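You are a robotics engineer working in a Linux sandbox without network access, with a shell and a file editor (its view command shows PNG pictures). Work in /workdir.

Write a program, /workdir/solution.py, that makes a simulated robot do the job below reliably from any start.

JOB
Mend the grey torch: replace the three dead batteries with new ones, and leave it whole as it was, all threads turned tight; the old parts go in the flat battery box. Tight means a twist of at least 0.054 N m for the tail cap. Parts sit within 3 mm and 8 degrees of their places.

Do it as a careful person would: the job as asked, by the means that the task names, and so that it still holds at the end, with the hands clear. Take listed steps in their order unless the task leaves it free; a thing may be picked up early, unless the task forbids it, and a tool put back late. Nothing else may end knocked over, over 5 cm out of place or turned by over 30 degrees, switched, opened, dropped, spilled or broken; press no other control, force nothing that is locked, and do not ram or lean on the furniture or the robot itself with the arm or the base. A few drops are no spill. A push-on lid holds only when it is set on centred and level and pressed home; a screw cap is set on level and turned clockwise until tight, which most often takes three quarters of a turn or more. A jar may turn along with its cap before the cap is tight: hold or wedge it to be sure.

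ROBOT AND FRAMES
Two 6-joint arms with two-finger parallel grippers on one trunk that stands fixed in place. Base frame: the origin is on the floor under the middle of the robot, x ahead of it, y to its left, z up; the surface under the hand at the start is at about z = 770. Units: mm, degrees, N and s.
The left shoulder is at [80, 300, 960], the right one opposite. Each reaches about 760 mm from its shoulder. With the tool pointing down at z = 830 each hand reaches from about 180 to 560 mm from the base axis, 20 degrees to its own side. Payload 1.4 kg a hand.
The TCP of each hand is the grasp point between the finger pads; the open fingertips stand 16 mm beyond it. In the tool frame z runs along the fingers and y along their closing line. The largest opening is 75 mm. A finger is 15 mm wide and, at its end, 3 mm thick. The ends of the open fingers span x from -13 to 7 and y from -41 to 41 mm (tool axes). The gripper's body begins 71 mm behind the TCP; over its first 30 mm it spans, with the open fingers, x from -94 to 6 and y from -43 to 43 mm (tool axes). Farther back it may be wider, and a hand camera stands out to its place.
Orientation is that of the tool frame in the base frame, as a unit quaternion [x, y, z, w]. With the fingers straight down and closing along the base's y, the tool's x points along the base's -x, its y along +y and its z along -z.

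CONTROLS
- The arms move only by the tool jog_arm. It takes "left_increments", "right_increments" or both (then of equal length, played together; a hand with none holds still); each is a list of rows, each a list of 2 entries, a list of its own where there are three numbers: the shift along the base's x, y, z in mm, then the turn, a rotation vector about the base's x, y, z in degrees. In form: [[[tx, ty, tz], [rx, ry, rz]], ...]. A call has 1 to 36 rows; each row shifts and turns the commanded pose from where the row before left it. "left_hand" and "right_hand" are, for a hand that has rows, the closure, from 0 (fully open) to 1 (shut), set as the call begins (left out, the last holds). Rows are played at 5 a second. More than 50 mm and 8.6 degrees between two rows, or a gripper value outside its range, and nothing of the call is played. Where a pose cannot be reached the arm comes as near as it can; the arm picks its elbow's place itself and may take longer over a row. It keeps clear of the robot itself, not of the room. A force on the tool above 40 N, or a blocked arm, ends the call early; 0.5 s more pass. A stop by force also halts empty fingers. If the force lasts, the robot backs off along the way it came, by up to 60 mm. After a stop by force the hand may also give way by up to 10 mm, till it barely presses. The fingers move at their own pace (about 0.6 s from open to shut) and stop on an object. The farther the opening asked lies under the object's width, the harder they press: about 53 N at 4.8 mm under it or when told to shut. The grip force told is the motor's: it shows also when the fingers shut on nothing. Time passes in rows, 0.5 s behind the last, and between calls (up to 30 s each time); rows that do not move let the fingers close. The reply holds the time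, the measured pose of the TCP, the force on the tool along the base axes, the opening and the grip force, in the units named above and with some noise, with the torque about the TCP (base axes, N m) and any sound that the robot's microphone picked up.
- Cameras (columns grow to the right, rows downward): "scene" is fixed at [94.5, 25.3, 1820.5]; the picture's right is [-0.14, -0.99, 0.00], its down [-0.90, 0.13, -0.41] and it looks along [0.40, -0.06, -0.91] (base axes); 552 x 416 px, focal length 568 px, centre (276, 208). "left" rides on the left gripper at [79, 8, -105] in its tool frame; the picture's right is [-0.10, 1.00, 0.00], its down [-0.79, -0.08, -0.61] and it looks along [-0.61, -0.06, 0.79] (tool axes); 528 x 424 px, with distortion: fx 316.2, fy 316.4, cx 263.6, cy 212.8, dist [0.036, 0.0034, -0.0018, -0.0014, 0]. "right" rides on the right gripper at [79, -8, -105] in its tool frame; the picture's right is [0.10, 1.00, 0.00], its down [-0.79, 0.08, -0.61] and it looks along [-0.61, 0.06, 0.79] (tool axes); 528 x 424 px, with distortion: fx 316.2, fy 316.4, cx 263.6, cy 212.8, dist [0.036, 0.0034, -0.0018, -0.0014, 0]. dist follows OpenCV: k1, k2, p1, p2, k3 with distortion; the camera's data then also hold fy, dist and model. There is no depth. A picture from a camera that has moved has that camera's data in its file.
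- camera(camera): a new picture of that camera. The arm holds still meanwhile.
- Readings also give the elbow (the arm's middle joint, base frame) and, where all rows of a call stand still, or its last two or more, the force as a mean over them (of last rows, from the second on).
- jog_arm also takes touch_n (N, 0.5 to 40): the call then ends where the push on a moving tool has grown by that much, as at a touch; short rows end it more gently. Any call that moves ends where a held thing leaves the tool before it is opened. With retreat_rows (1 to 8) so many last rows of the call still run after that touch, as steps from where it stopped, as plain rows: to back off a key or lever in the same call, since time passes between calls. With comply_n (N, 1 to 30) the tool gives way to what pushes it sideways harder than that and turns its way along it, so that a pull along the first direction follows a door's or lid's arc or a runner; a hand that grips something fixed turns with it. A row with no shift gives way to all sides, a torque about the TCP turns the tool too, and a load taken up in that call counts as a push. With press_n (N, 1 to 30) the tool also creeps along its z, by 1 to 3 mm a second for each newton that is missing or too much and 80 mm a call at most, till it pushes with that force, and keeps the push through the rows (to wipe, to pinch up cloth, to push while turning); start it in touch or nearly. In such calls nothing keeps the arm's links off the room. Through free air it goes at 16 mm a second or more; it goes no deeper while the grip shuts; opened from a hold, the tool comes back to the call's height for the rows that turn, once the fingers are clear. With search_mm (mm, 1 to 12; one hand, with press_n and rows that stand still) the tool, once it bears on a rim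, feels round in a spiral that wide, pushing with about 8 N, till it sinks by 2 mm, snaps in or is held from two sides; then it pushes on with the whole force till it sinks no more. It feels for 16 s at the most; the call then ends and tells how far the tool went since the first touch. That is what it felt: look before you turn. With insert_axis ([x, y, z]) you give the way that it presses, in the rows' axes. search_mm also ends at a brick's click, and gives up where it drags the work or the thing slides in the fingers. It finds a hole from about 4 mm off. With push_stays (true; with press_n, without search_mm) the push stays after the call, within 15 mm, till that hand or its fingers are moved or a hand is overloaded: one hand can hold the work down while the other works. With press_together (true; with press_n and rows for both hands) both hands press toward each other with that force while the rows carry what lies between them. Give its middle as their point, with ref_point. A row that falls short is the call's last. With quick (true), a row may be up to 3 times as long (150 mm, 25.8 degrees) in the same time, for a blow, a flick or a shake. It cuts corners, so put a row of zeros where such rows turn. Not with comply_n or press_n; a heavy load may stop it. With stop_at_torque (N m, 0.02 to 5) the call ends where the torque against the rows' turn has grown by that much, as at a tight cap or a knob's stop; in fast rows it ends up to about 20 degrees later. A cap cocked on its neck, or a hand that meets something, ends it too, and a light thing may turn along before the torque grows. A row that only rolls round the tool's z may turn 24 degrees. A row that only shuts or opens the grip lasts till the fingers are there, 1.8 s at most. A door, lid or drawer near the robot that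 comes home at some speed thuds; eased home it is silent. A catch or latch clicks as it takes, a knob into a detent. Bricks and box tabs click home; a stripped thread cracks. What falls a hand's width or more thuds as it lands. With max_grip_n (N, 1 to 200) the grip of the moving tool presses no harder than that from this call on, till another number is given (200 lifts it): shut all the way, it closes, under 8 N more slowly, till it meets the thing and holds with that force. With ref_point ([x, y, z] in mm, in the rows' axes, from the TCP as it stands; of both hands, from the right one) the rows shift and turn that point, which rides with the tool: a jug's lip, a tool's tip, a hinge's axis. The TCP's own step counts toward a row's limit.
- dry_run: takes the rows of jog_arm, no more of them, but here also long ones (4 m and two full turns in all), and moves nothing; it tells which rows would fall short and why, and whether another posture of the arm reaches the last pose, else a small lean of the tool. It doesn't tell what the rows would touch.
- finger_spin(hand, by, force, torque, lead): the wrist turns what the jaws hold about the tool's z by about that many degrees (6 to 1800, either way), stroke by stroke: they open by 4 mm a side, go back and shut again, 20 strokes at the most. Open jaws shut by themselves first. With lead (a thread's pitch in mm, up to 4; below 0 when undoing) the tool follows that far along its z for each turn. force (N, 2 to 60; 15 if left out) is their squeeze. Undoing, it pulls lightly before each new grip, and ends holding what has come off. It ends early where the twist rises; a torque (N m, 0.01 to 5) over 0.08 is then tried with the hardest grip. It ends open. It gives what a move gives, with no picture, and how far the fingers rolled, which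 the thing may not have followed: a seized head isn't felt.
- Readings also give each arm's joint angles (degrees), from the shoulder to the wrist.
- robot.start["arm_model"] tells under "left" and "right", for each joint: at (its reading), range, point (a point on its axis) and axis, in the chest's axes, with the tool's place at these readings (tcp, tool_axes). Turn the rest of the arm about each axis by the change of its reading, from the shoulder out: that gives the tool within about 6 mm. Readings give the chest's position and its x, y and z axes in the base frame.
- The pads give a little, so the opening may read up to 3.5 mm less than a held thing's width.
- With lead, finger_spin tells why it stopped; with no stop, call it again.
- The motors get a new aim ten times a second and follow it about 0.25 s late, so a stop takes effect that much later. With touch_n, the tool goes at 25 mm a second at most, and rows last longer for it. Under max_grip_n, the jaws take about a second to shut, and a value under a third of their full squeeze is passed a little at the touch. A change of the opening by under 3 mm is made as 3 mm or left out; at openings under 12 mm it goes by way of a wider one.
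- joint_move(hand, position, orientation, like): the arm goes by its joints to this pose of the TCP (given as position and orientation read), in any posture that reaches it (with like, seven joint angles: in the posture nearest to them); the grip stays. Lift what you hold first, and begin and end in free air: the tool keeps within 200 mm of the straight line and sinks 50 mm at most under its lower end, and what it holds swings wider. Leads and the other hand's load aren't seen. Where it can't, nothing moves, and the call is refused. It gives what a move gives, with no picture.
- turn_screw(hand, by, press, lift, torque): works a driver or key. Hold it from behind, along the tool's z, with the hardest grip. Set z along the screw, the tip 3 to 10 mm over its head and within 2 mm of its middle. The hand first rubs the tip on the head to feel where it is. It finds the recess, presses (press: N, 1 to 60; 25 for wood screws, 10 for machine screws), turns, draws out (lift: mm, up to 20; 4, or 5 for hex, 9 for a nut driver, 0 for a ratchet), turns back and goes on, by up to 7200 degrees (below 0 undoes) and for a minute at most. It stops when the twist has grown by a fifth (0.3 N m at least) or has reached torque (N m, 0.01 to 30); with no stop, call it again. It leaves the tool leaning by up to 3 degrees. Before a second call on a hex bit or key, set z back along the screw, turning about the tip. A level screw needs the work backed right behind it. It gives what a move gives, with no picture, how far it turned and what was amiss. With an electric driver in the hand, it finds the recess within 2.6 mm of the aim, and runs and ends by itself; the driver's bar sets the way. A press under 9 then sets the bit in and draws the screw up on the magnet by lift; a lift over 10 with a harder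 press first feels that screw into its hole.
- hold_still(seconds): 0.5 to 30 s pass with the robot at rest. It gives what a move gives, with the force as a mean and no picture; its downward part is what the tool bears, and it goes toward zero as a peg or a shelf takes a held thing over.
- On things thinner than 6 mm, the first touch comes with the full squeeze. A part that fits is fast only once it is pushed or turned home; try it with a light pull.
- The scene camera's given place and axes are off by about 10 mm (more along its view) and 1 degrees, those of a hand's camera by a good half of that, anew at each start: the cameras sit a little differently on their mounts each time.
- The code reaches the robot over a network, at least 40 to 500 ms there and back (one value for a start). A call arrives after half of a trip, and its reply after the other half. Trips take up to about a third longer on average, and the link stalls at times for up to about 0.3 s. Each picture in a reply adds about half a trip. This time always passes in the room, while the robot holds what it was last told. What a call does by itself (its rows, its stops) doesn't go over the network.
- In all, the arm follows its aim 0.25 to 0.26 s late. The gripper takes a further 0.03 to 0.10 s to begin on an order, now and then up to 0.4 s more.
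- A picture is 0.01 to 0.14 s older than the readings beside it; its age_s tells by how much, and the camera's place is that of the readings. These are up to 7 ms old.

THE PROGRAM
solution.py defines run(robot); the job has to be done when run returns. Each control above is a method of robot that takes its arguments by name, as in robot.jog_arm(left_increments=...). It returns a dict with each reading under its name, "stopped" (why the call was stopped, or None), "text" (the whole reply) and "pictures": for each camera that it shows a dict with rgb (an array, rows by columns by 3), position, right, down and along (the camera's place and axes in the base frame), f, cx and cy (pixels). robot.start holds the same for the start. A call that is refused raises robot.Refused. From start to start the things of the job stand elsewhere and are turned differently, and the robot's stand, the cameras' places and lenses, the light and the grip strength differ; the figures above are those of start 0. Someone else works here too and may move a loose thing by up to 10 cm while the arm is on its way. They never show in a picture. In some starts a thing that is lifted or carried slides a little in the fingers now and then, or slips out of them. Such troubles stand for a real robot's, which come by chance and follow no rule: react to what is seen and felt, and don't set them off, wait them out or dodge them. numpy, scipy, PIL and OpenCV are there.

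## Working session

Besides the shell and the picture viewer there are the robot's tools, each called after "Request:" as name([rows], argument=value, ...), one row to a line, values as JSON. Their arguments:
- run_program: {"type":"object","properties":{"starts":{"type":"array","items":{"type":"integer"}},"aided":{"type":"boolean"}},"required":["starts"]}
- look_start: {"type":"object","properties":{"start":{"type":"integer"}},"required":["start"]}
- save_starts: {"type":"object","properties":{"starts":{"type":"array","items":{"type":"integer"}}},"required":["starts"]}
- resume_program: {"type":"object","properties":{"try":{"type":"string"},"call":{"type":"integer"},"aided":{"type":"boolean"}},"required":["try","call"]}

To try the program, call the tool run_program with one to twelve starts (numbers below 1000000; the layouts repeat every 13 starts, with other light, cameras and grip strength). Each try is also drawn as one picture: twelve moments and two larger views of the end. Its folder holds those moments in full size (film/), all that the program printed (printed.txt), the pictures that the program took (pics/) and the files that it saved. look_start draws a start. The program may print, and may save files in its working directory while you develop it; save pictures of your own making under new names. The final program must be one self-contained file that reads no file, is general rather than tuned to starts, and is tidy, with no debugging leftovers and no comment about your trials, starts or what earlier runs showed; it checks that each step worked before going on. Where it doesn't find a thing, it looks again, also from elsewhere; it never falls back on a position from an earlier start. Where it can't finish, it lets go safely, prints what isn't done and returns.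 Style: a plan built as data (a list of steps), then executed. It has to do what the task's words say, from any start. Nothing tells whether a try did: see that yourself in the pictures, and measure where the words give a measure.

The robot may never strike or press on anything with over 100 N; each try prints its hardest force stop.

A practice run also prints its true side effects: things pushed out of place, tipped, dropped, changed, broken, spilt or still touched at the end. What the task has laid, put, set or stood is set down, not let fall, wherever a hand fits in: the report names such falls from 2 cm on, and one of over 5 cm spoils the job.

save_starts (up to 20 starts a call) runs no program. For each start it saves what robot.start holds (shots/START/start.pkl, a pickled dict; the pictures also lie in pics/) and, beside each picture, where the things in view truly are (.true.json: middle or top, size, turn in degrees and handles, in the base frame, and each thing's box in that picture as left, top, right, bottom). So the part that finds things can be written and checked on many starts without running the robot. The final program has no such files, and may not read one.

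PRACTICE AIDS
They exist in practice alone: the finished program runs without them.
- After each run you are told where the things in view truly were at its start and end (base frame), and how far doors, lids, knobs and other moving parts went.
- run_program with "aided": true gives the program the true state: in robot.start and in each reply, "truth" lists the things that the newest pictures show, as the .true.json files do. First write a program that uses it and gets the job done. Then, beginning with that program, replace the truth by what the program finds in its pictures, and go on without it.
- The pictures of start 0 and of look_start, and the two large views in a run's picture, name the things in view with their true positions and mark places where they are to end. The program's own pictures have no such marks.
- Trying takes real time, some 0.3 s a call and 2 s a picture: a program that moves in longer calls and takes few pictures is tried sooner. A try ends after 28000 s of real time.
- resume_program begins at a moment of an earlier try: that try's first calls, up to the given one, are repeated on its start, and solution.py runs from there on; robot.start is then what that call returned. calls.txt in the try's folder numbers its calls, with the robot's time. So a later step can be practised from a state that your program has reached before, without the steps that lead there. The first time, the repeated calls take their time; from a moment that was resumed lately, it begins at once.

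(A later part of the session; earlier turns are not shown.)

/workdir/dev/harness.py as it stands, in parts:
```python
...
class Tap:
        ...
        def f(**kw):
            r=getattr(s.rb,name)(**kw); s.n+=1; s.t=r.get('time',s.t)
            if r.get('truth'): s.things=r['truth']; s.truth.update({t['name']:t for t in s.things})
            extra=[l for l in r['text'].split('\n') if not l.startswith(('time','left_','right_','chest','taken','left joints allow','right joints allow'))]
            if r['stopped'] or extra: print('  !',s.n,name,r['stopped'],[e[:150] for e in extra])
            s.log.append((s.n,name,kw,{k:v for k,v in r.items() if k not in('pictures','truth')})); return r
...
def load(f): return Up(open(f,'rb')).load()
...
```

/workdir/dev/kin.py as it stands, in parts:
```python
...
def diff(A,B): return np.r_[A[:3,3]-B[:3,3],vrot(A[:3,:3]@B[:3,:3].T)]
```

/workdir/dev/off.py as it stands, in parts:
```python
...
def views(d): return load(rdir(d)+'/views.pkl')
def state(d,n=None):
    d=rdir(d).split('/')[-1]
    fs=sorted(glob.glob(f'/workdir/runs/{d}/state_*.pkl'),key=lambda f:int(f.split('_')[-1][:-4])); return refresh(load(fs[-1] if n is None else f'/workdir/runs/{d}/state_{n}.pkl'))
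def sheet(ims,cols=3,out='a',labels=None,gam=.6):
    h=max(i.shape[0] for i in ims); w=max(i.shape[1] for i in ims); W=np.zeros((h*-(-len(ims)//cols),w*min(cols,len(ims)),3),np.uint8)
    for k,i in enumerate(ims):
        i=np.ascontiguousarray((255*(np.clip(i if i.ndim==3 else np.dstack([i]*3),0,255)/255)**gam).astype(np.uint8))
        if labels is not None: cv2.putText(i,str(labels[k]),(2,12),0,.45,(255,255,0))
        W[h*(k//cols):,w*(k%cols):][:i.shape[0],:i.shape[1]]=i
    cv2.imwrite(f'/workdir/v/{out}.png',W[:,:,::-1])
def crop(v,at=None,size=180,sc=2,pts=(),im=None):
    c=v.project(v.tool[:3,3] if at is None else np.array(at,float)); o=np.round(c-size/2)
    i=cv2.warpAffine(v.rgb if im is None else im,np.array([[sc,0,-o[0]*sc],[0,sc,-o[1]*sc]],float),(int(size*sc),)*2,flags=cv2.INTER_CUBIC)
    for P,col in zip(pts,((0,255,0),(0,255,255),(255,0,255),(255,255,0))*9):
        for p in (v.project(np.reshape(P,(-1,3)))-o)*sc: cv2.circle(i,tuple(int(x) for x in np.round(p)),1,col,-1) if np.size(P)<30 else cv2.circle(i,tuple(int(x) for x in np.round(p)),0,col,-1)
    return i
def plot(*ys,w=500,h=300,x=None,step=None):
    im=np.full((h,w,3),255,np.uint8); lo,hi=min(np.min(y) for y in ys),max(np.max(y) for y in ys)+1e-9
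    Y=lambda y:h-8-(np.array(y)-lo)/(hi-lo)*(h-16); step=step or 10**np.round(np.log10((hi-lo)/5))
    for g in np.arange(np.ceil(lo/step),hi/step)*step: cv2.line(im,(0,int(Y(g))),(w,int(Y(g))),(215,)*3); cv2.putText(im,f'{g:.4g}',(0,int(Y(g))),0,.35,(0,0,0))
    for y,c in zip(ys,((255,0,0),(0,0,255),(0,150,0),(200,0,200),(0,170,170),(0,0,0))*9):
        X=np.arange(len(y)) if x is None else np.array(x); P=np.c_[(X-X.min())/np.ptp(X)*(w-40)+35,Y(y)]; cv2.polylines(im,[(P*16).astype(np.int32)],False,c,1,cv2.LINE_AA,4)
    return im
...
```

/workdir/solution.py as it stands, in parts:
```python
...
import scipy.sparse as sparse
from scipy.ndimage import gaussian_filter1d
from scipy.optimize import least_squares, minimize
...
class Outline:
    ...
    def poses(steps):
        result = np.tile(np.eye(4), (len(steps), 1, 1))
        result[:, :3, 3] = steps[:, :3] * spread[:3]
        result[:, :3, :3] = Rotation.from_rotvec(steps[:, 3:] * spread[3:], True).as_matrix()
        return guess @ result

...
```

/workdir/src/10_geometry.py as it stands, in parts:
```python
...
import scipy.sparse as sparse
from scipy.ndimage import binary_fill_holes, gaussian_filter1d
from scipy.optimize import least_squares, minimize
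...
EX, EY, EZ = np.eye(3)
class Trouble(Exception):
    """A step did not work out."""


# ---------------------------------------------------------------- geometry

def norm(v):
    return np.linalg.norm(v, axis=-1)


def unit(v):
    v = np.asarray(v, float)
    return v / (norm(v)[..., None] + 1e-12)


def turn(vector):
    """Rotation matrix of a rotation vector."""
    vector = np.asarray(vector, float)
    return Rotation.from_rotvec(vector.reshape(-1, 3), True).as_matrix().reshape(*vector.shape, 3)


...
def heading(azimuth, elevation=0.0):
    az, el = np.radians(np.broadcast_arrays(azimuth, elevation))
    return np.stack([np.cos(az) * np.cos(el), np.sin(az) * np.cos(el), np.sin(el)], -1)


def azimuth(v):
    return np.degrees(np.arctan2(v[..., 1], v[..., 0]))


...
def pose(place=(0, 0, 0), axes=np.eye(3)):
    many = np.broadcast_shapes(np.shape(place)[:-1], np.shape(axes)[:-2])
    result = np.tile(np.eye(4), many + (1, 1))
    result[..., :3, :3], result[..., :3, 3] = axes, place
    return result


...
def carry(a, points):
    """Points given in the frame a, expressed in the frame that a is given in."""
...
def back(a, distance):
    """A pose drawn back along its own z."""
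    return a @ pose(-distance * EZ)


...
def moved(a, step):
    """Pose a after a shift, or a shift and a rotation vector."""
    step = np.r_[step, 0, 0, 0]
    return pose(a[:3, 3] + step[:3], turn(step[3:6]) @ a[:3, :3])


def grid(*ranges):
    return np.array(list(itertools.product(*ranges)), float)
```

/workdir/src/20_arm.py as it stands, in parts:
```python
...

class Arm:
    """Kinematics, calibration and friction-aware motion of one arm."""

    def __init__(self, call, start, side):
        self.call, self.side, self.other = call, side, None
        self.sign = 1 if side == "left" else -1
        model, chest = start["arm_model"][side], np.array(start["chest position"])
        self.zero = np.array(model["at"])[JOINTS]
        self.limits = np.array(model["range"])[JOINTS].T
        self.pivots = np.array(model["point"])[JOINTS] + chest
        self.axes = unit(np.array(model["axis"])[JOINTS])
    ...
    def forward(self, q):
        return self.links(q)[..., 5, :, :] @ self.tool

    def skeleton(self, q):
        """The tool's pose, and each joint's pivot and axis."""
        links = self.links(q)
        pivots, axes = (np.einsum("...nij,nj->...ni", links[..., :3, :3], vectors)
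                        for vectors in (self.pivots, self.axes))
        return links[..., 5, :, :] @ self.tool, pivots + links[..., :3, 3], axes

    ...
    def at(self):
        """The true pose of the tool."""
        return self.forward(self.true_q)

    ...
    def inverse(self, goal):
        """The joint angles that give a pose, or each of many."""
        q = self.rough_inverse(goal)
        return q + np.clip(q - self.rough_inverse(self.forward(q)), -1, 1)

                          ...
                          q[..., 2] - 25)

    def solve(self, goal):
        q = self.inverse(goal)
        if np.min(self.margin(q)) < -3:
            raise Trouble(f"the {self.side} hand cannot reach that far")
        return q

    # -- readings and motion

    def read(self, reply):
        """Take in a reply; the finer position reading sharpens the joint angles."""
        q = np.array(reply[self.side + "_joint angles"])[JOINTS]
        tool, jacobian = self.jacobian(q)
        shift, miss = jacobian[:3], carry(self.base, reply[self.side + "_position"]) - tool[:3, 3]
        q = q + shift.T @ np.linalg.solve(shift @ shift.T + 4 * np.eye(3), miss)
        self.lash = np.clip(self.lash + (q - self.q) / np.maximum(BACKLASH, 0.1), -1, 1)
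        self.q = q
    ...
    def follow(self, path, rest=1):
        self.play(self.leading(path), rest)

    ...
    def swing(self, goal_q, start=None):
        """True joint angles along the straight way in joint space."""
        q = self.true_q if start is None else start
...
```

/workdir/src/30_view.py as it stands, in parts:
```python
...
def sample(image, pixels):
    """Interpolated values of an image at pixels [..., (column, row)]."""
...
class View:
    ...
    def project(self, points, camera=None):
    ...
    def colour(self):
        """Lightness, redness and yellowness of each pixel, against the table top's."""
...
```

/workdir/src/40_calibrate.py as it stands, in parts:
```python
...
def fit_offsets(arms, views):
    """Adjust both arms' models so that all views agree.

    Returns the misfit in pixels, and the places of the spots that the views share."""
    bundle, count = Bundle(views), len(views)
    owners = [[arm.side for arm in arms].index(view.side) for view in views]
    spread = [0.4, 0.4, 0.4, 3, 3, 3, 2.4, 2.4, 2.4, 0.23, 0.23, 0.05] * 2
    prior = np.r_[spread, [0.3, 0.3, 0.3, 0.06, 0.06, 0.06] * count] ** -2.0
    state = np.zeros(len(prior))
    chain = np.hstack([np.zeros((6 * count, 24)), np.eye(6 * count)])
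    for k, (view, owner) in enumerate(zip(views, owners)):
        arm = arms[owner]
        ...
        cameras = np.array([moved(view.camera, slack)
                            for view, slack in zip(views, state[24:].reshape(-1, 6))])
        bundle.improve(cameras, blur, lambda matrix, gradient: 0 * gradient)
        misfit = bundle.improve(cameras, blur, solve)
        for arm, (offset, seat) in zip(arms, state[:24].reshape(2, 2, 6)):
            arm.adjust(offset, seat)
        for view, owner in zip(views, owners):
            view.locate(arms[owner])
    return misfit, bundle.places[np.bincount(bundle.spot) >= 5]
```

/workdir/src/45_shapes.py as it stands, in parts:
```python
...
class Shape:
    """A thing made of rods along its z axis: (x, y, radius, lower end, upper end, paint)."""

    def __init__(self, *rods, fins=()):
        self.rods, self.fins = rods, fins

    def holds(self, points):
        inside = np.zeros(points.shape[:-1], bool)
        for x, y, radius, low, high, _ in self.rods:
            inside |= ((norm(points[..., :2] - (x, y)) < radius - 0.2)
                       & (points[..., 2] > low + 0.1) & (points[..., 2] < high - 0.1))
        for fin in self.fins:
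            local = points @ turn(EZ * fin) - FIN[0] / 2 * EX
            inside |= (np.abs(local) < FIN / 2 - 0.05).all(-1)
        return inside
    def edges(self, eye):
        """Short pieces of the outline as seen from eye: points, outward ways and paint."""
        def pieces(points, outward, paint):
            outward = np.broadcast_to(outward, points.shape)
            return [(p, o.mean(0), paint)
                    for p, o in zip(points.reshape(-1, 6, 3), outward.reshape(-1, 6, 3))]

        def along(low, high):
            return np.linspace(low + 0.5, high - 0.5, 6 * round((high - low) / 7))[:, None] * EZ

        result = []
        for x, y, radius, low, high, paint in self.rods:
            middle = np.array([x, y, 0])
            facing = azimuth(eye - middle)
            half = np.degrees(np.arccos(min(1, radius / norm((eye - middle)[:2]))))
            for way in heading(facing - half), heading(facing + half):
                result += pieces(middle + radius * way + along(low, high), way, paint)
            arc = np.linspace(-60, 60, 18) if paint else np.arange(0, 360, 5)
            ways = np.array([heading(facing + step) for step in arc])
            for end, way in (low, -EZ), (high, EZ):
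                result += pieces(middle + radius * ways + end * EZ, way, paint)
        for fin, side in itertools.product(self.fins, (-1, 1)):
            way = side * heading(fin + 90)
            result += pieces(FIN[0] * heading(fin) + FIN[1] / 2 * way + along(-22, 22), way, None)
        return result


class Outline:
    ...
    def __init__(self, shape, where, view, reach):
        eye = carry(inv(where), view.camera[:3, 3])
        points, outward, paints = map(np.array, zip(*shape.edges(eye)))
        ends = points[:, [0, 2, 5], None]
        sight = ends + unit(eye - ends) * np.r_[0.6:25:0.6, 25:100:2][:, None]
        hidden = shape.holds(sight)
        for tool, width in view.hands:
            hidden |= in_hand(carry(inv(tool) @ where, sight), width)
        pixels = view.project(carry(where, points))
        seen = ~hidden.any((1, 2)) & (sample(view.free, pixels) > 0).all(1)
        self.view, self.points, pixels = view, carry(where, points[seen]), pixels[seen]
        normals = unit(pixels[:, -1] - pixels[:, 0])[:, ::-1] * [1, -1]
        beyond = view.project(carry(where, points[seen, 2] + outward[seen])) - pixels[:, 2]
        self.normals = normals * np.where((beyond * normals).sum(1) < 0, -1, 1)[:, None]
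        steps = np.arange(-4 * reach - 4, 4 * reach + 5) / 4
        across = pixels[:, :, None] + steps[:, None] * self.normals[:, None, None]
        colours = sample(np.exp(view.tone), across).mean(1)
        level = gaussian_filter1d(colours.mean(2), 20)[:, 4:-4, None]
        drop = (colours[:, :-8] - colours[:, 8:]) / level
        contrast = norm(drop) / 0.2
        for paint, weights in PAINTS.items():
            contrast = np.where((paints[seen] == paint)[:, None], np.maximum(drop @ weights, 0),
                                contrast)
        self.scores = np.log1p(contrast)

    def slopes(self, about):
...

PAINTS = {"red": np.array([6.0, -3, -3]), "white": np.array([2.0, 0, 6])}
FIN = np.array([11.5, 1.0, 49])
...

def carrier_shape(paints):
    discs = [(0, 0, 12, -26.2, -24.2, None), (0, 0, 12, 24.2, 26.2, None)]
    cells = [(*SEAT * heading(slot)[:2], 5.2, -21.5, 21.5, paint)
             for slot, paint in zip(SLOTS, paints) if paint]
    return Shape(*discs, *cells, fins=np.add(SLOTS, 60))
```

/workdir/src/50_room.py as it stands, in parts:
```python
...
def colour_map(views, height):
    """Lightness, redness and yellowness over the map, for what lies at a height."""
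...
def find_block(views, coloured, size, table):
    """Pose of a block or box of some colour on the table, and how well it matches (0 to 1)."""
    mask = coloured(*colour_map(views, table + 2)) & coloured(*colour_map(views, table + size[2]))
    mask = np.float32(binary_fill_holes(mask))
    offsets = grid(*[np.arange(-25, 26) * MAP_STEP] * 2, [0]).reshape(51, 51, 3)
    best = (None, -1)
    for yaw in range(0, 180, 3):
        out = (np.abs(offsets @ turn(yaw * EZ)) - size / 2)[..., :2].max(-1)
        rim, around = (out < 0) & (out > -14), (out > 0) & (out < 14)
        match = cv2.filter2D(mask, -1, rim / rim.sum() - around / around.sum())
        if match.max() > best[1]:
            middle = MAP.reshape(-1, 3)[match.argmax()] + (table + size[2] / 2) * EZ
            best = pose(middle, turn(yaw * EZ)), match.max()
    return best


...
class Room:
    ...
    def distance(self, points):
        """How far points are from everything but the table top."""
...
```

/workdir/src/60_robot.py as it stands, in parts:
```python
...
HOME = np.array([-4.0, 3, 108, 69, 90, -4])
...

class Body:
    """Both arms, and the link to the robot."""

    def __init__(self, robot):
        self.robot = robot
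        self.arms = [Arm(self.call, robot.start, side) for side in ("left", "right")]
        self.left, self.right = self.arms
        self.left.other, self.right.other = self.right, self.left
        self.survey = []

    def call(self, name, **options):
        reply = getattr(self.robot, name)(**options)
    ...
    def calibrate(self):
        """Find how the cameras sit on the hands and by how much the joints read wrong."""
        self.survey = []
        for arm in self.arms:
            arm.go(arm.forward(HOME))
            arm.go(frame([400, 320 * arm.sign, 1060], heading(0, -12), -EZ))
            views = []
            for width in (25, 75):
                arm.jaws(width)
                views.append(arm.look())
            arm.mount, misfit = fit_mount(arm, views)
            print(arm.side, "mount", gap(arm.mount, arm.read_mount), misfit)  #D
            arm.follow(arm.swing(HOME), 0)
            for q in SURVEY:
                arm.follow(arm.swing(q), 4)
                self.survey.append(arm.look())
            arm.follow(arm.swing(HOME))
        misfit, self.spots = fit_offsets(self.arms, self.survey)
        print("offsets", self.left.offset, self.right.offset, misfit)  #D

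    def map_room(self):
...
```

View /workdir/v/a.png

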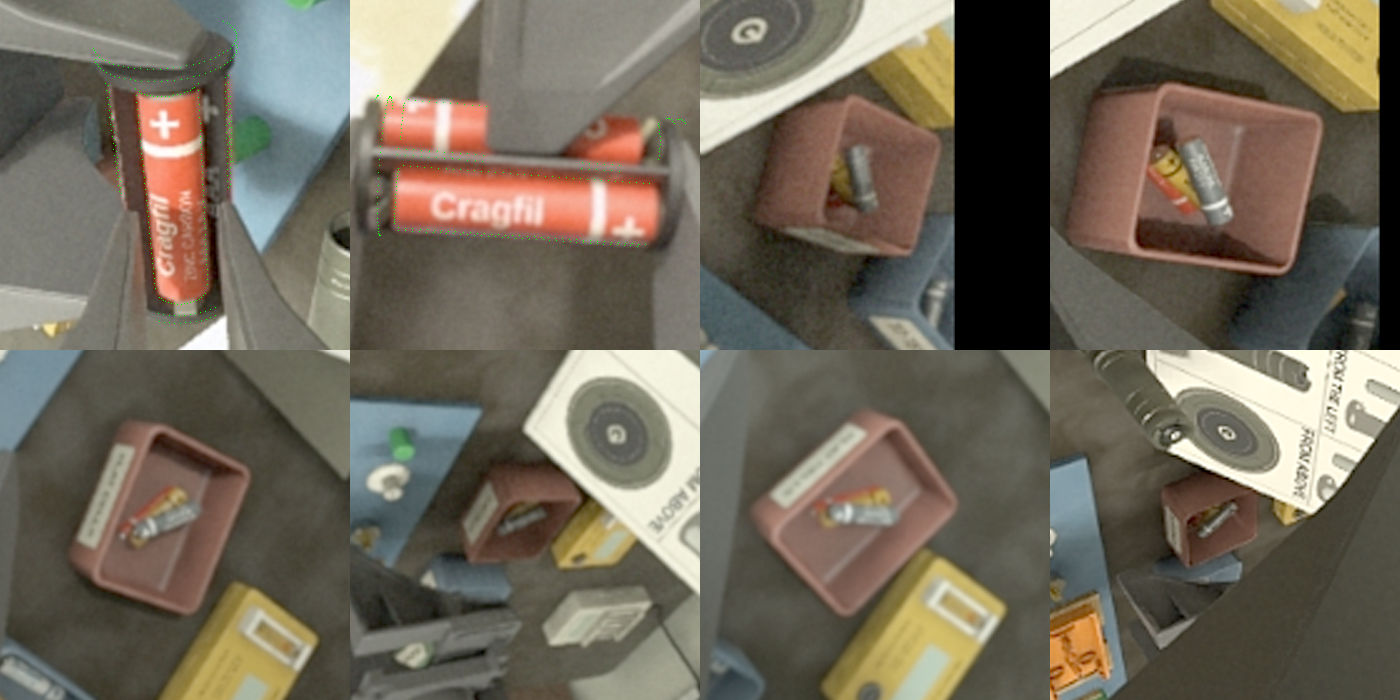

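```bash
cd /workdir && python3 - <<'E'
s=open('src/50_room.py').read()
s=s.replace('''    mask = coloured(*colour_map(views, table + 2)) & coloured(*colour_map(views, table + size[2]))
    mask = np.float32(binary_fill_holes(mask))
''','''    mask = np.float32(coloured(*colour_map(views, table + size[2])))
''')
open('src/50_room.py','w').write(s)
s=open('src/10_geometry.py').read().replace("import binary_fill_holes, gaussian_filter1d","import gaussian_filter1d"); open('src/10_geometry.py','w').write(s)
s=open('src/60_robot.py').read()
s=s.replace('''        self.survey = []

    def call''','''        self.survey, self.room, self.things = [], None, []

    def call''')
s=s.replace("misfit, self.spots = fit_offsets","misfit = fit_offsets")
open('src/60_robot.py','w').write(s.rstrip()+'\n\n')
s=open('src/40_calibrate.py').read()
s=s.replace("    return misfit, bundle.places[np.bincount(bundle.spot) >= 5]","    return misfit").replace('''all views agree.

    Returns the misfit in pixels, and the places of the spots that the views share."""''','''all views agree. Returns the misfit in pixels."""''')
open('src/40_calibrate.py','w').write(s)
s=open('src/20_arm.py').read()
s=s.replace('''

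class Arm:''','''# Balls (x, y, z, radius) in the tool frame that fill the hand, and one finger at no opening.
HAND_BALLS = np.vstack([grid([-76, -44, -12], [-26, 26], [-89], [23]),
                        grid([-88, 0], [-38, 0, 38], [-77], [10]),
                        [[-44, 0, -125, 38], [-44, 0, -166, 45], [86, 0, -114, 38],
                         [35, 0, -115, 22]]])
FINGER_BALLS = np.array([[2, 1.5, 12.5, 3.5], [-5, 1.5, 12.5, 3.5], [2, 2.5, 3, 4], [-12, 2.5, 3, 4],
                         [1, 3.5, -8, 5], [-21, 3, -8, 5], [-1, 5, -21, 7], [-31, 4, -21, 7],
                         [-3, 9, -39, 11], [-43, 7, -39, 10], [-6, 12, -58, 14], [-58, 9, -58, 12]])


class Arm:''')
s=s.replace('''    # -- readings and motion
''','''    def balls(self, q, width, load):
        """Balls that fill the arm and hand, and those of the fingers with their load."""
        tool, pivots, _ = self.skeleton(q)
        forearm = np.linspace(pivots[..., 2, :], pivots[..., 3, :], 6, axis=-2)
        finger = FINGER_BALLS + [0, width / 2, 0, 0]
        tips = np.vstack([finger, finger * [1, -1, 1, 1]])
        if load is not None:
            tips = np.vstack([tips, place_balls(load.grip, load.shape.balls)])
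        return (np.concatenate([np.insert(forearm, 3, 42, -1), place_balls(tool, HAND_BALLS)], -2),
                place_balls(tool, tips))

    # -- readings and motion
''')
open('src/20_arm.py','w').write(s)
s=open('src/10_geometry.py').read()
s+='''def place_balls(a, balls):
    """Like carry, for balls given as x, y, z and radius."""
    centres = carry(a, balls[:, :3])
    return np.concatenate([centres, balls[:, 3:] + 0 * centres[..., :1]], -1)


def ball_gap(some, others):
    """The least distance between two sets of balls."""
    a, b = some[..., :3], others[..., :3].swapaxes(-1, -2)
    squares = (a * a).sum(-1, keepdims=True) + (b * b).sum(-2, keepdims=True) - 2 * a @ b
    return (np.sqrt(np.abs(squares)) - some[..., 3:] - others[..., None, :, 3]).min((-1, -2))


'''
open('src/10_geometry.py','w').write(s)
s=open('src/45_shapes.py').read()
s=s.replace('''        self.rods, self.fins = rods, fins
''','''        self.rods, self.fins = rods, fins
        self.radius = max(rod[2] for rod in rods)
        self.low, self.high = min(rod[3] for rod in rods), max(rod[4] for rod in rods)
        inset = min(0.7 * self.radius, (self.high - self.low) / 2)
        self.balls = grid([0], [0], np.linspace(self.low + inset, self.high - inset, 4),
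                          [self.radius])
''')
open('src/45_shapes.py','w').write(s)
E
cat > src/62_motion.py <<'E'
    # -- keeping clear

    def clearance(self, postures, width=None, touched=None):
        """The room left around arms in the given postures, many at once. With touched, a list
        of things that are worked on, the fingers may meet those, the table and each other."""
        balls = [arm.balls(q, arm.width if width is None or arm.load else width,
                           None if arm.load in (touched or []) else arm.load)
                 for arm, q in postures.items()]
        resting = [place_balls(thing.at, thing.shape.balls) for thing in self.things
                   if thing.holder is None and thing not in (touched or [])]
        gaps = []
        for (body, tips), q in zip(balls, postures.values()):
            for part in (body, tips) if np.ndim(q) > 1 else ():
                gaps.append((self.room.distance(part[..., :3]) - part[..., 3]).min(-1))
                gaps += [ball_gap(part, np.vstack(resting))] if resting else []
                if part is body or touched is None:
                    gaps.append((part[..., 2] - part[..., 3]).min(-1) - self.room.top)
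        if len(balls) == 2:
            pairs = list(itertools.product(*balls))
            gaps += [ball_gap(*pair) for pair in (pairs if touched is None else pairs[:3])]
        return np.min(gaps, 0)

    def choose(self, ranges, lay_out, width, touched, what):
        """The values within ranges that suit best.

        lay_out(*values) gives, for many values at once, a cost and a list of moments, each
        a dict of tool poses by arm. All moments have to be in reach and clear."""
        def rate(values):
            cost, moments = lay_out(*values.T)
            moments = [{arm: arm.inverse(tool) for arm, tool in each.items()} for each in moments]
            margin = np.min([arm.margin(q) for each in moments for arm, q in each.items()], 0)
            cost = cost + shortfall(margin, 3, 14)
            total = np.full(len(values), np.inf)
            for batch in np.array_split(np.argsort(cost), len(values) // 100):
                if cost[batch[0]] < np.sort(total)[9]:
                    room = np.min([self.clearance({arm: q[batch] for arm, q in each.items()},
                                                  width, touched) for each in moments], 0)
                    total[batch] = cost[batch] + shortfall(room, 1, 16)
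            return total

        low, high = np.array(ranges, float).T
        random = np.random.default_rng(0)
        values = random.uniform(low, high, (min(200 * 3 ** len(ranges), 12000), len(ranges)))
        for scatter in (0.08, 0.05, 0.025, 0.012, 0):
            total = rate(values)
            best = values[np.argsort(total)[:10]]
            nearby = best + scatter * (high - low) * random.normal(size=(40,) + best.shape)
            values = np.clip(np.vstack([best, *nearby]), low, high)
        print("  choose", what, best[0], round(total.min(), 2))  #D
        if total.min() >= UNFIT:
            raise OutOfReach(f"there is no room or reach to {what}")
        return best[0]

    def travel(self, arm, goal):
        """Go to a pose through free air, by way of other postures where need be."""
        def route(*stops):
            stops = [start, *stops, end]
            return np.array([q for a, b in zip(stops, stops[1:]) for q in [a] + arm.swing(b, a)])

        def slack(path):
            path = np.linspace(path[:-1], path[1:], 3, axis=1).reshape(-1, 6)
            room = self.clearance({arm: path, arm.other: arm.other.true_q})
            way = np.r_[0, np.cumsum(norm(np.diff(path, axis=0)))]
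            needed = np.minimum(room[0] + 0.7 * way, room[-1] + 0.7 * (way[-1] - way))
            return min((room + 2 - np.minimum(needed, 22)).min(), arm.margin(path).min() + 3)

        start, end = arm.true_q, arm.solve(goal)
        random = np.random.default_rng(0)
        escapes = [[arm.inverse(moved(back(tool, away), rise * EZ))
                    for away, rise in grid([0, 40], [0, 40, 90])] for tool in (arm.at, goal)]
        paths = [route()] + [route(*stops) for stops in itertools.product(*escapes)]
        for _ in range(300):
            middle = random.dirichlet([1, 1, 1]) @ [start, end, HOME] + random.normal(0, 14, 6)
            paths.append(route(random.choice(escapes[0]), middle, random.choice(escapes[1])))
        paths.sort(key=len)
        path = next((path for path in paths if slack(path) > 0), None)
        if path is None:
            raise Trouble(f"the {arm.side} hand finds no free way")
        arm.follow(path[1:], 2)

    def make_way(self, arm, *goals):
        """Take an arm out of the way of the other one, which is to take the given poses."""
        def gaps(q):
            mine = np.concatenate(arm.balls(q, arm.width, arm.load), -2)
            return ball_gap(mine, np.concatenate(busy, -2).reshape(-1, 4))

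        busy = arm.other.balls(arm.other.inverse(np.array(goals)), 50, arm.other.load)
        if gaps(arm.true_q) > 45:
            return
        if arm.load is None:
            return self.travel(arm, arm.forward(HOME))

        def aside(x, y, z, yaw):
            return pose(np.stack([x, y, z], -1), turn(np.multiply.outer(yaw, EZ)) @ arm.at[:3, :3])

        def lay_out(*values):
            tool = aside(*values)
            return (shortfall(gaps(arm.inverse(tool)), 45, 60) + self.room.peril(tool[:, :3, 3])
                    + norm(tool[:, :3, 3] - arm.at[:3, 3]) / 200), [{arm: tool}]

        self.travel(arm, aside(*self.choose([(200, 480), (-350, 350), (850, 980), (-60, 60)],
                                            lay_out, None, None, "make way")))


E
python3 - <<'E'
s=open('/workdir/src/60_robot.py').read()
s=s.replace('''

class Body:''','''UNFIT = 100


def shortfall(value, least, ample):
    """A cost that is nil for an ample value, and makes one under the least unfit."""
    lack = np.maximum(ample - value, 0) / (ample - least)
    return np.where(lack > 1, UNFIT + lack, 3 * lack ** 2)


class Body:''')
open('/workdir/src/60_robot.py','w').write(s)
s=open('/workdir/src/10_geometry.py').read()
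s=s.replace('''    """A step did not work out."""
''','''    """A step did not work out."""


class OutOfReach(Trouble):
    """No posture serves."""
''')
open('/workdir/src/10_geometry.py','w').write(s)
s=open('/workdir/src/50_room.py').read().rstrip()
s+='''

    def leeway(self, points):
        """How much bare table there is around the spots under some points."""
        spots = points * [1, 1, 0] + (self.top + 5) * EZ
        return np.minimum(self.distance(spots), spots[..., 0] - self.edge)

    def peril(self, points):
        """A cost for holding something high up, or not over bare table."""
        return (np.maximum(60 - self.leeway(points), 0) / 50 + (points[..., 2] - self.top) / 100
                + np.maximum(self.edge + 90 - points[..., 0], 0) / 50)


'''
open('/workdir/src/50_room.py','w').write(s)
E
cat > dev/t16.py <<'E'
exec(open('/workdir/dev/off.py').read())
ims=[]
for s in (1,2,4,11):
    j=state(f'014_start{s}',72); T={t['name']:t for v in j.survey for t in v.truth}; c=np.array(T['torch']['centre'])-[3,0,3]
    W=[v for v in j.survey if sample(v.free,v.project(c+grid([-15,15],[-15,15],[-50,55]))).all()]; W.sort(key=lambda v:norm(v.camera[:3,3]-c))
    for v in (W[0],min(W[:8],key=lambda v:unit(v.camera[:3,3]-c)[2])): d=norm(v.camera[:3,3]-c); ims.append(crop(v,c+8*EZ,int(42000/d),400/int(42000/d)))
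sheet(ims,4)
E
python3 dev/t16.py
```

```text
(no output)
```

View /workdir/v/a.png

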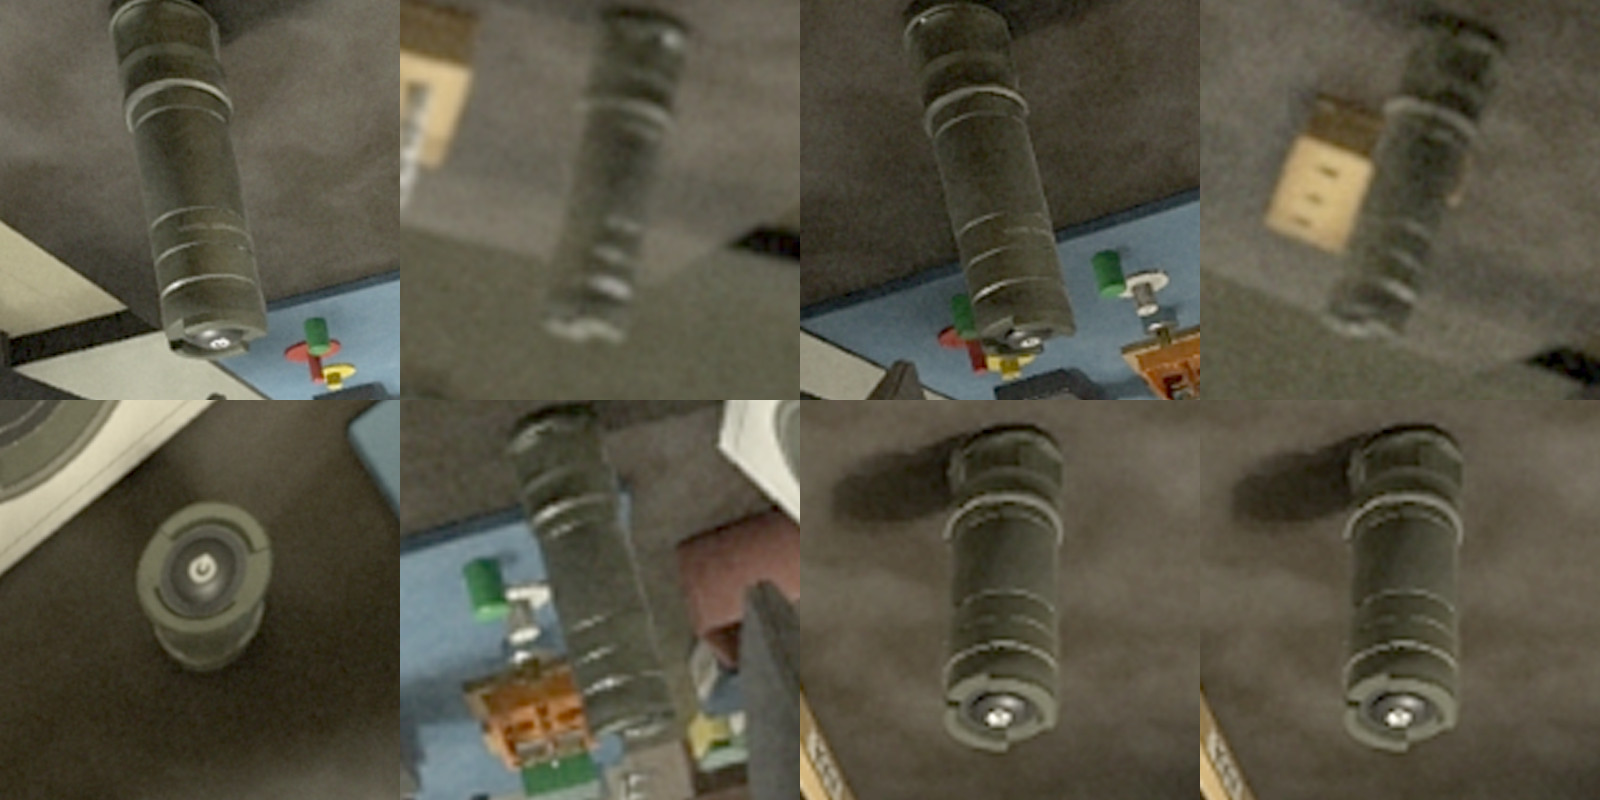

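```bash
cd /workdir && cat > dev/t16.py <<'E'
exec(open('/workdir/dev/off.py').read())
def symbol(V,cap):
    for v in V: g=v.tone.mean(2); v.b=cv2.GaussianBlur(g,(0,0),2.5)-cv2.GaussianBlur(g,(0,0),6)
    def sc(P): return np.nanmean([v.values(v.b,P) for v in V],0)
    P=cap+grid(*[np.arange(-8,9,1)]*3); p=P[np.nanargmax(sc(P))]; P=p+grid(*[np.arange(-2,2.1,.2)]*3); return P[np.nanargmax(sc(P))]
Z=np.arange(-112,6,.2); R=np.arange(0,22,.1); prof=[]; sil=[]; top=[]; col=[]
for s in (0,1,2,4,5,6,7,9,11):
    j=state(f'014_start{s}',72); T={t['name']:t for v in j.survey for t in v.truth}; c=np.array(T['torch']['centre'])-[3,0,3]
    W=[v for v in j.survey if sample(v.free,v.project(c+grid([-15,15],[-15,15],[-50,55]))).all()]; p=symbol([v for v in W if unit(v.camera[:3,3]-c-53*EZ)[2]>.4],c+53*EZ); print(s,len(W),p-T['torch']['centre'],end='|')
    for v in W:
        e=v.camera[:3,3]-p; az=azimuth(e); g=v.tone.mean(2)
        if unit(e+40*EZ)[2]<.75 and norm(e)<260:
            prof.append(v.values(g,p+Z[:,None,None]*EZ+14.2*heading(az+np.arange(-50,51,5))).mean(1))
            h=np.degrees(np.arccos(14.5/norm(e[:2])))
            for k in(-1,1):
                t=v.values(np.exp(v.tone),p+Z[:,None,None]*EZ+R[:,None]*heading(az+k*h)); t=gaussian_filter1d(t,4,0); sil.append(np.log1p(norm(t[:,4:]-t[:,:-4])/t.mean((1,2))[:,None]/.1))
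        if unit(e)[2]>.85: top.append(v.values(v.tone,p+R[:,None,None]*heading(np.arange(0,360,5))).mean(1))
top=np.nanmean(top,0); P=np.nanmean(prof,0); from scipy.signal import find_peaks
print('\nrings',Z[find_peaks(P,prominence=.03)[0]],len(prof)); S=np.nanmean(sil,0); print([(int(Z[k]),round(R[2+100+S[k,100:].argmax()],1)) for k in range(0,len(Z),15)])
sheet([plot(P,x=Z,w=600),cv2.resize(S.T[::-1]/S.max()*255,(600,300)),plot(top.mean(1)-4,(top[:,0]-top[:,1])*5,(top[:,1]-top[:,2])*5-1,x=R,w=600)],3,gam=1)
E
python3 dev/t16.py 2>&1 | grep -v -i "warn\|nanmean" | sed 's/np.float64//g'
```

```text
0 13 [-1.8 -1.  50.2]|1 5 [-4. -2. 50.]|2 4 [-4.2  1.  50. ]|4 11 [-2.6 -1.2 49. ]|5 6 [-2.4 -2.4 49.2]|6 18 [-4.   0.6 46.8]|7 6 [-2.8  0.4 49. ]|9 11 [-4.   0.8 49.6]|11 1 [-4.  -2.4 51.4]|
rings [-100.8  -85.   -74.   -66.6  -35.6  -30.2  -25.2  -15.     0.2] 2
[(-112, (10.6)), (-108, (15.5)), (-105, (13.3)), (-102, (14.2)), (-99, (14.3)), (-96, (13.9)), (-93, (13.6)), (-90, (12.6)), (-87, (15.0)), (-84, (16.1)), (-81, (13.8)), (-78, (12.1)), (-75, (13.6)), (-72, (13.7)), (-69, (14.0)), (-66, (14.1)), (-63, (14.4)), (-60, (14.4)), (-57, (13.7)), (-54, (13.9)), (-51, (13.7)), (-48, (13.7)), (-45, (13.3)), (-42, (20.1)), (-39, (14.2)), (-36, (13.9)), (-33, (14.0)), (-30, (14.0)), (-27, (14.4)), (-24, (13.8)), (-21, (13.9)), (-18, (13.9)), (-15, (12.8)), (-12, (13.9)), (-9, (14.7)), (-6, (14.3)), (-3, (14.3)), (0, (14.2)), (2, (18.1)), (5, (17.2))]
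```

View /workdir/v/a.png

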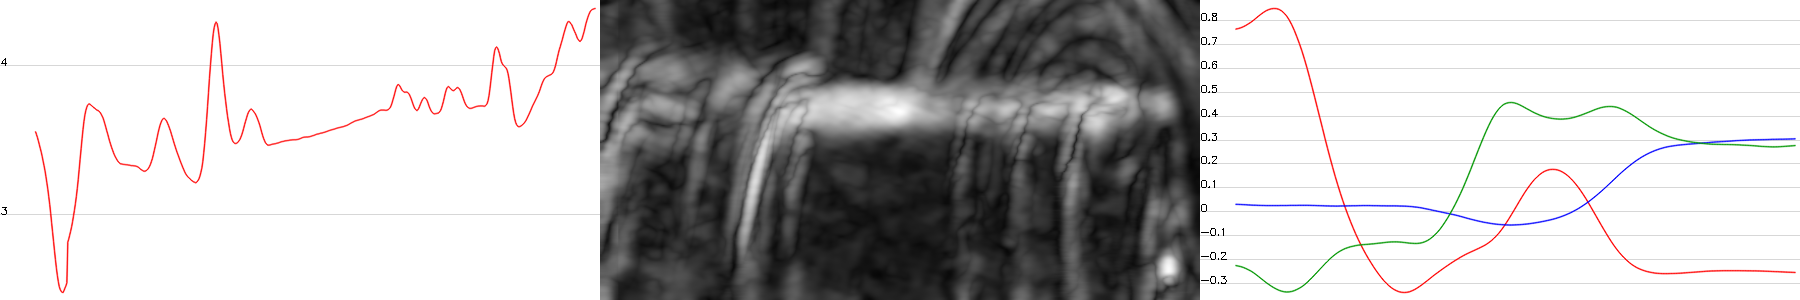

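```bash
cd /workdir && python3 - <<'E'
s=open('src/45_shapes.py').read()
s=s.replace('''(x, y, radius, lower end, upper end, paint)."""

    def __init__(self, *rods, fins=()):
        self.rods, self.fins = rods, fins
''','''(x, y, radius, lower end, upper end, paint).
    Rings (radius, height, paint) are marks on it, and fins are given by their azimuth."""

    def __init__(self, *rods, rings=(), fins=()):
        self.rods, self.rings, self.fins = rods, rings, fins
''')
s=s.replace('''            arc = np.linspace(-60, 60, 18) if paint else np.arange(0, 360, 5)
            ways = np.array([heading(facing + step) for step in arc])
''','''            ways = heading(facing + (np.linspace(-60, 60, 18) if radius < 6 else np.r_[0:360:5]))
''')
s=s.replace('''        for fin, side in itertools.product(self.fins''','''        for radius, height, paint in self.rings:
            ways = heading(np.r_[0:360:5 if radius > 6 else 10])
            result += pieces(radius * ways + height * EZ, ways, paint)
        for fin, side in itertools.product(self.fins''')
s=s.replace('''        self.scores = np.log1p(contrast)
''','''        ridge = -gaussian_filter1d(drop.sum(2), 2, order=1) * 20
        self.scores = np.log1p(np.where((paints[seen] == "line")[:, None], np.maximum(ridge, 0),
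                                        contrast))
''')
s=s.replace("contrast = norm(drop) / 0.2\n","contrast = norm(drop) / 0.2 + (paints[seen] == \"olive\")[:, None] * np.clip(\n            drop @ [-25, 25, 0], 0, 1)\n")
a=s.index("PAINTS = ")
s=s[:a]+'''PAINTS = {"red": [6.0, -3, -3], "white": [0.0, 2, 6]}
FIN = np.array([11.5, 1.0, 49])
SLOTS = (0, 120, 240)
SEAT = 6.6
MOUTH = 38.0                               # from the middle of the torch to its open end
BARREL = [(0, 0, 16, -52, -21, "olive"), (0, 0, 14.1, -21, MOUTH, "olive")]
GROOVES = [(15.3, -20.5, "line"), (14.1, -14, "line"), (14.1, 17, "line"), (14.1, 27.2, "line")]
BODY_SHAPE = Shape(*BARREL, rings=GROOVES + [(12.4, MOUTH, None)])
TORCH_SHAPE = Shape(BARREL[0], (0, 0, 14.1, -21, 52.5, "olive"),
                    rings=GROOVES + [(14.1, 37.3, "line"), (10.5, 52.5, None), (2.8, 52.5, "white")])
CAP_SHAPE = Shape((0, 0, 14.1, 0, 14.5, "olive"), (0, 0, 12.3, -2.5, 0, None),
                  rings=[(10.5, 14.5, None), (2.8, 14.5, "white")])


def cell_shape(paint):
    return Shape((0, 0, 5.2, -22, 21.3, paint))


'''+s[s.index("def carrier_shape"):]
open('src/45_shapes.py','w').write(s)
E
cat > dev/t16.py <<'E'
exec(open('/workdir/dev/off.py').read())
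ims=[]; f=lambda c:np.clip(128+c[...,None]*np.ones(3),0,255)
for s in (0,2,3,6,1):
    j=state(f'014_start{s}',72); j.map_room(); l,r,y=colour_map(j.survey,850); ims.append(cv2.resize(f(np.nan_to_num(r)[110:10:-1,230:90:-1]*1000),None,fx=3,fy=3))
    if s==2: T={t['name']:t for v in j.survey for t in v.truth}; c=np.array(T['battery stand']['centre']); W=[v for v in j.survey if sample(v.free,v.project(c+grid([-15,15],[-45,45],[0,45]))).all()]; W.sort(key=lambda v:norm(v.camera[:3,3]-c)); w=crop(W[0],c+20*EZ,200,2)
v=views('018_start1')[204]; v.ground=j.right.ground; ims+=[w,v.rgb[:400,:420],f(cv2.GaussianBlur(v.colour()[...,1],(0,0),2)*1000)[:400,:420]]
sheet(ims,4,gam=.9)
E
python3 dev/t16.py >/dev/null
```

```text
(no output)
```

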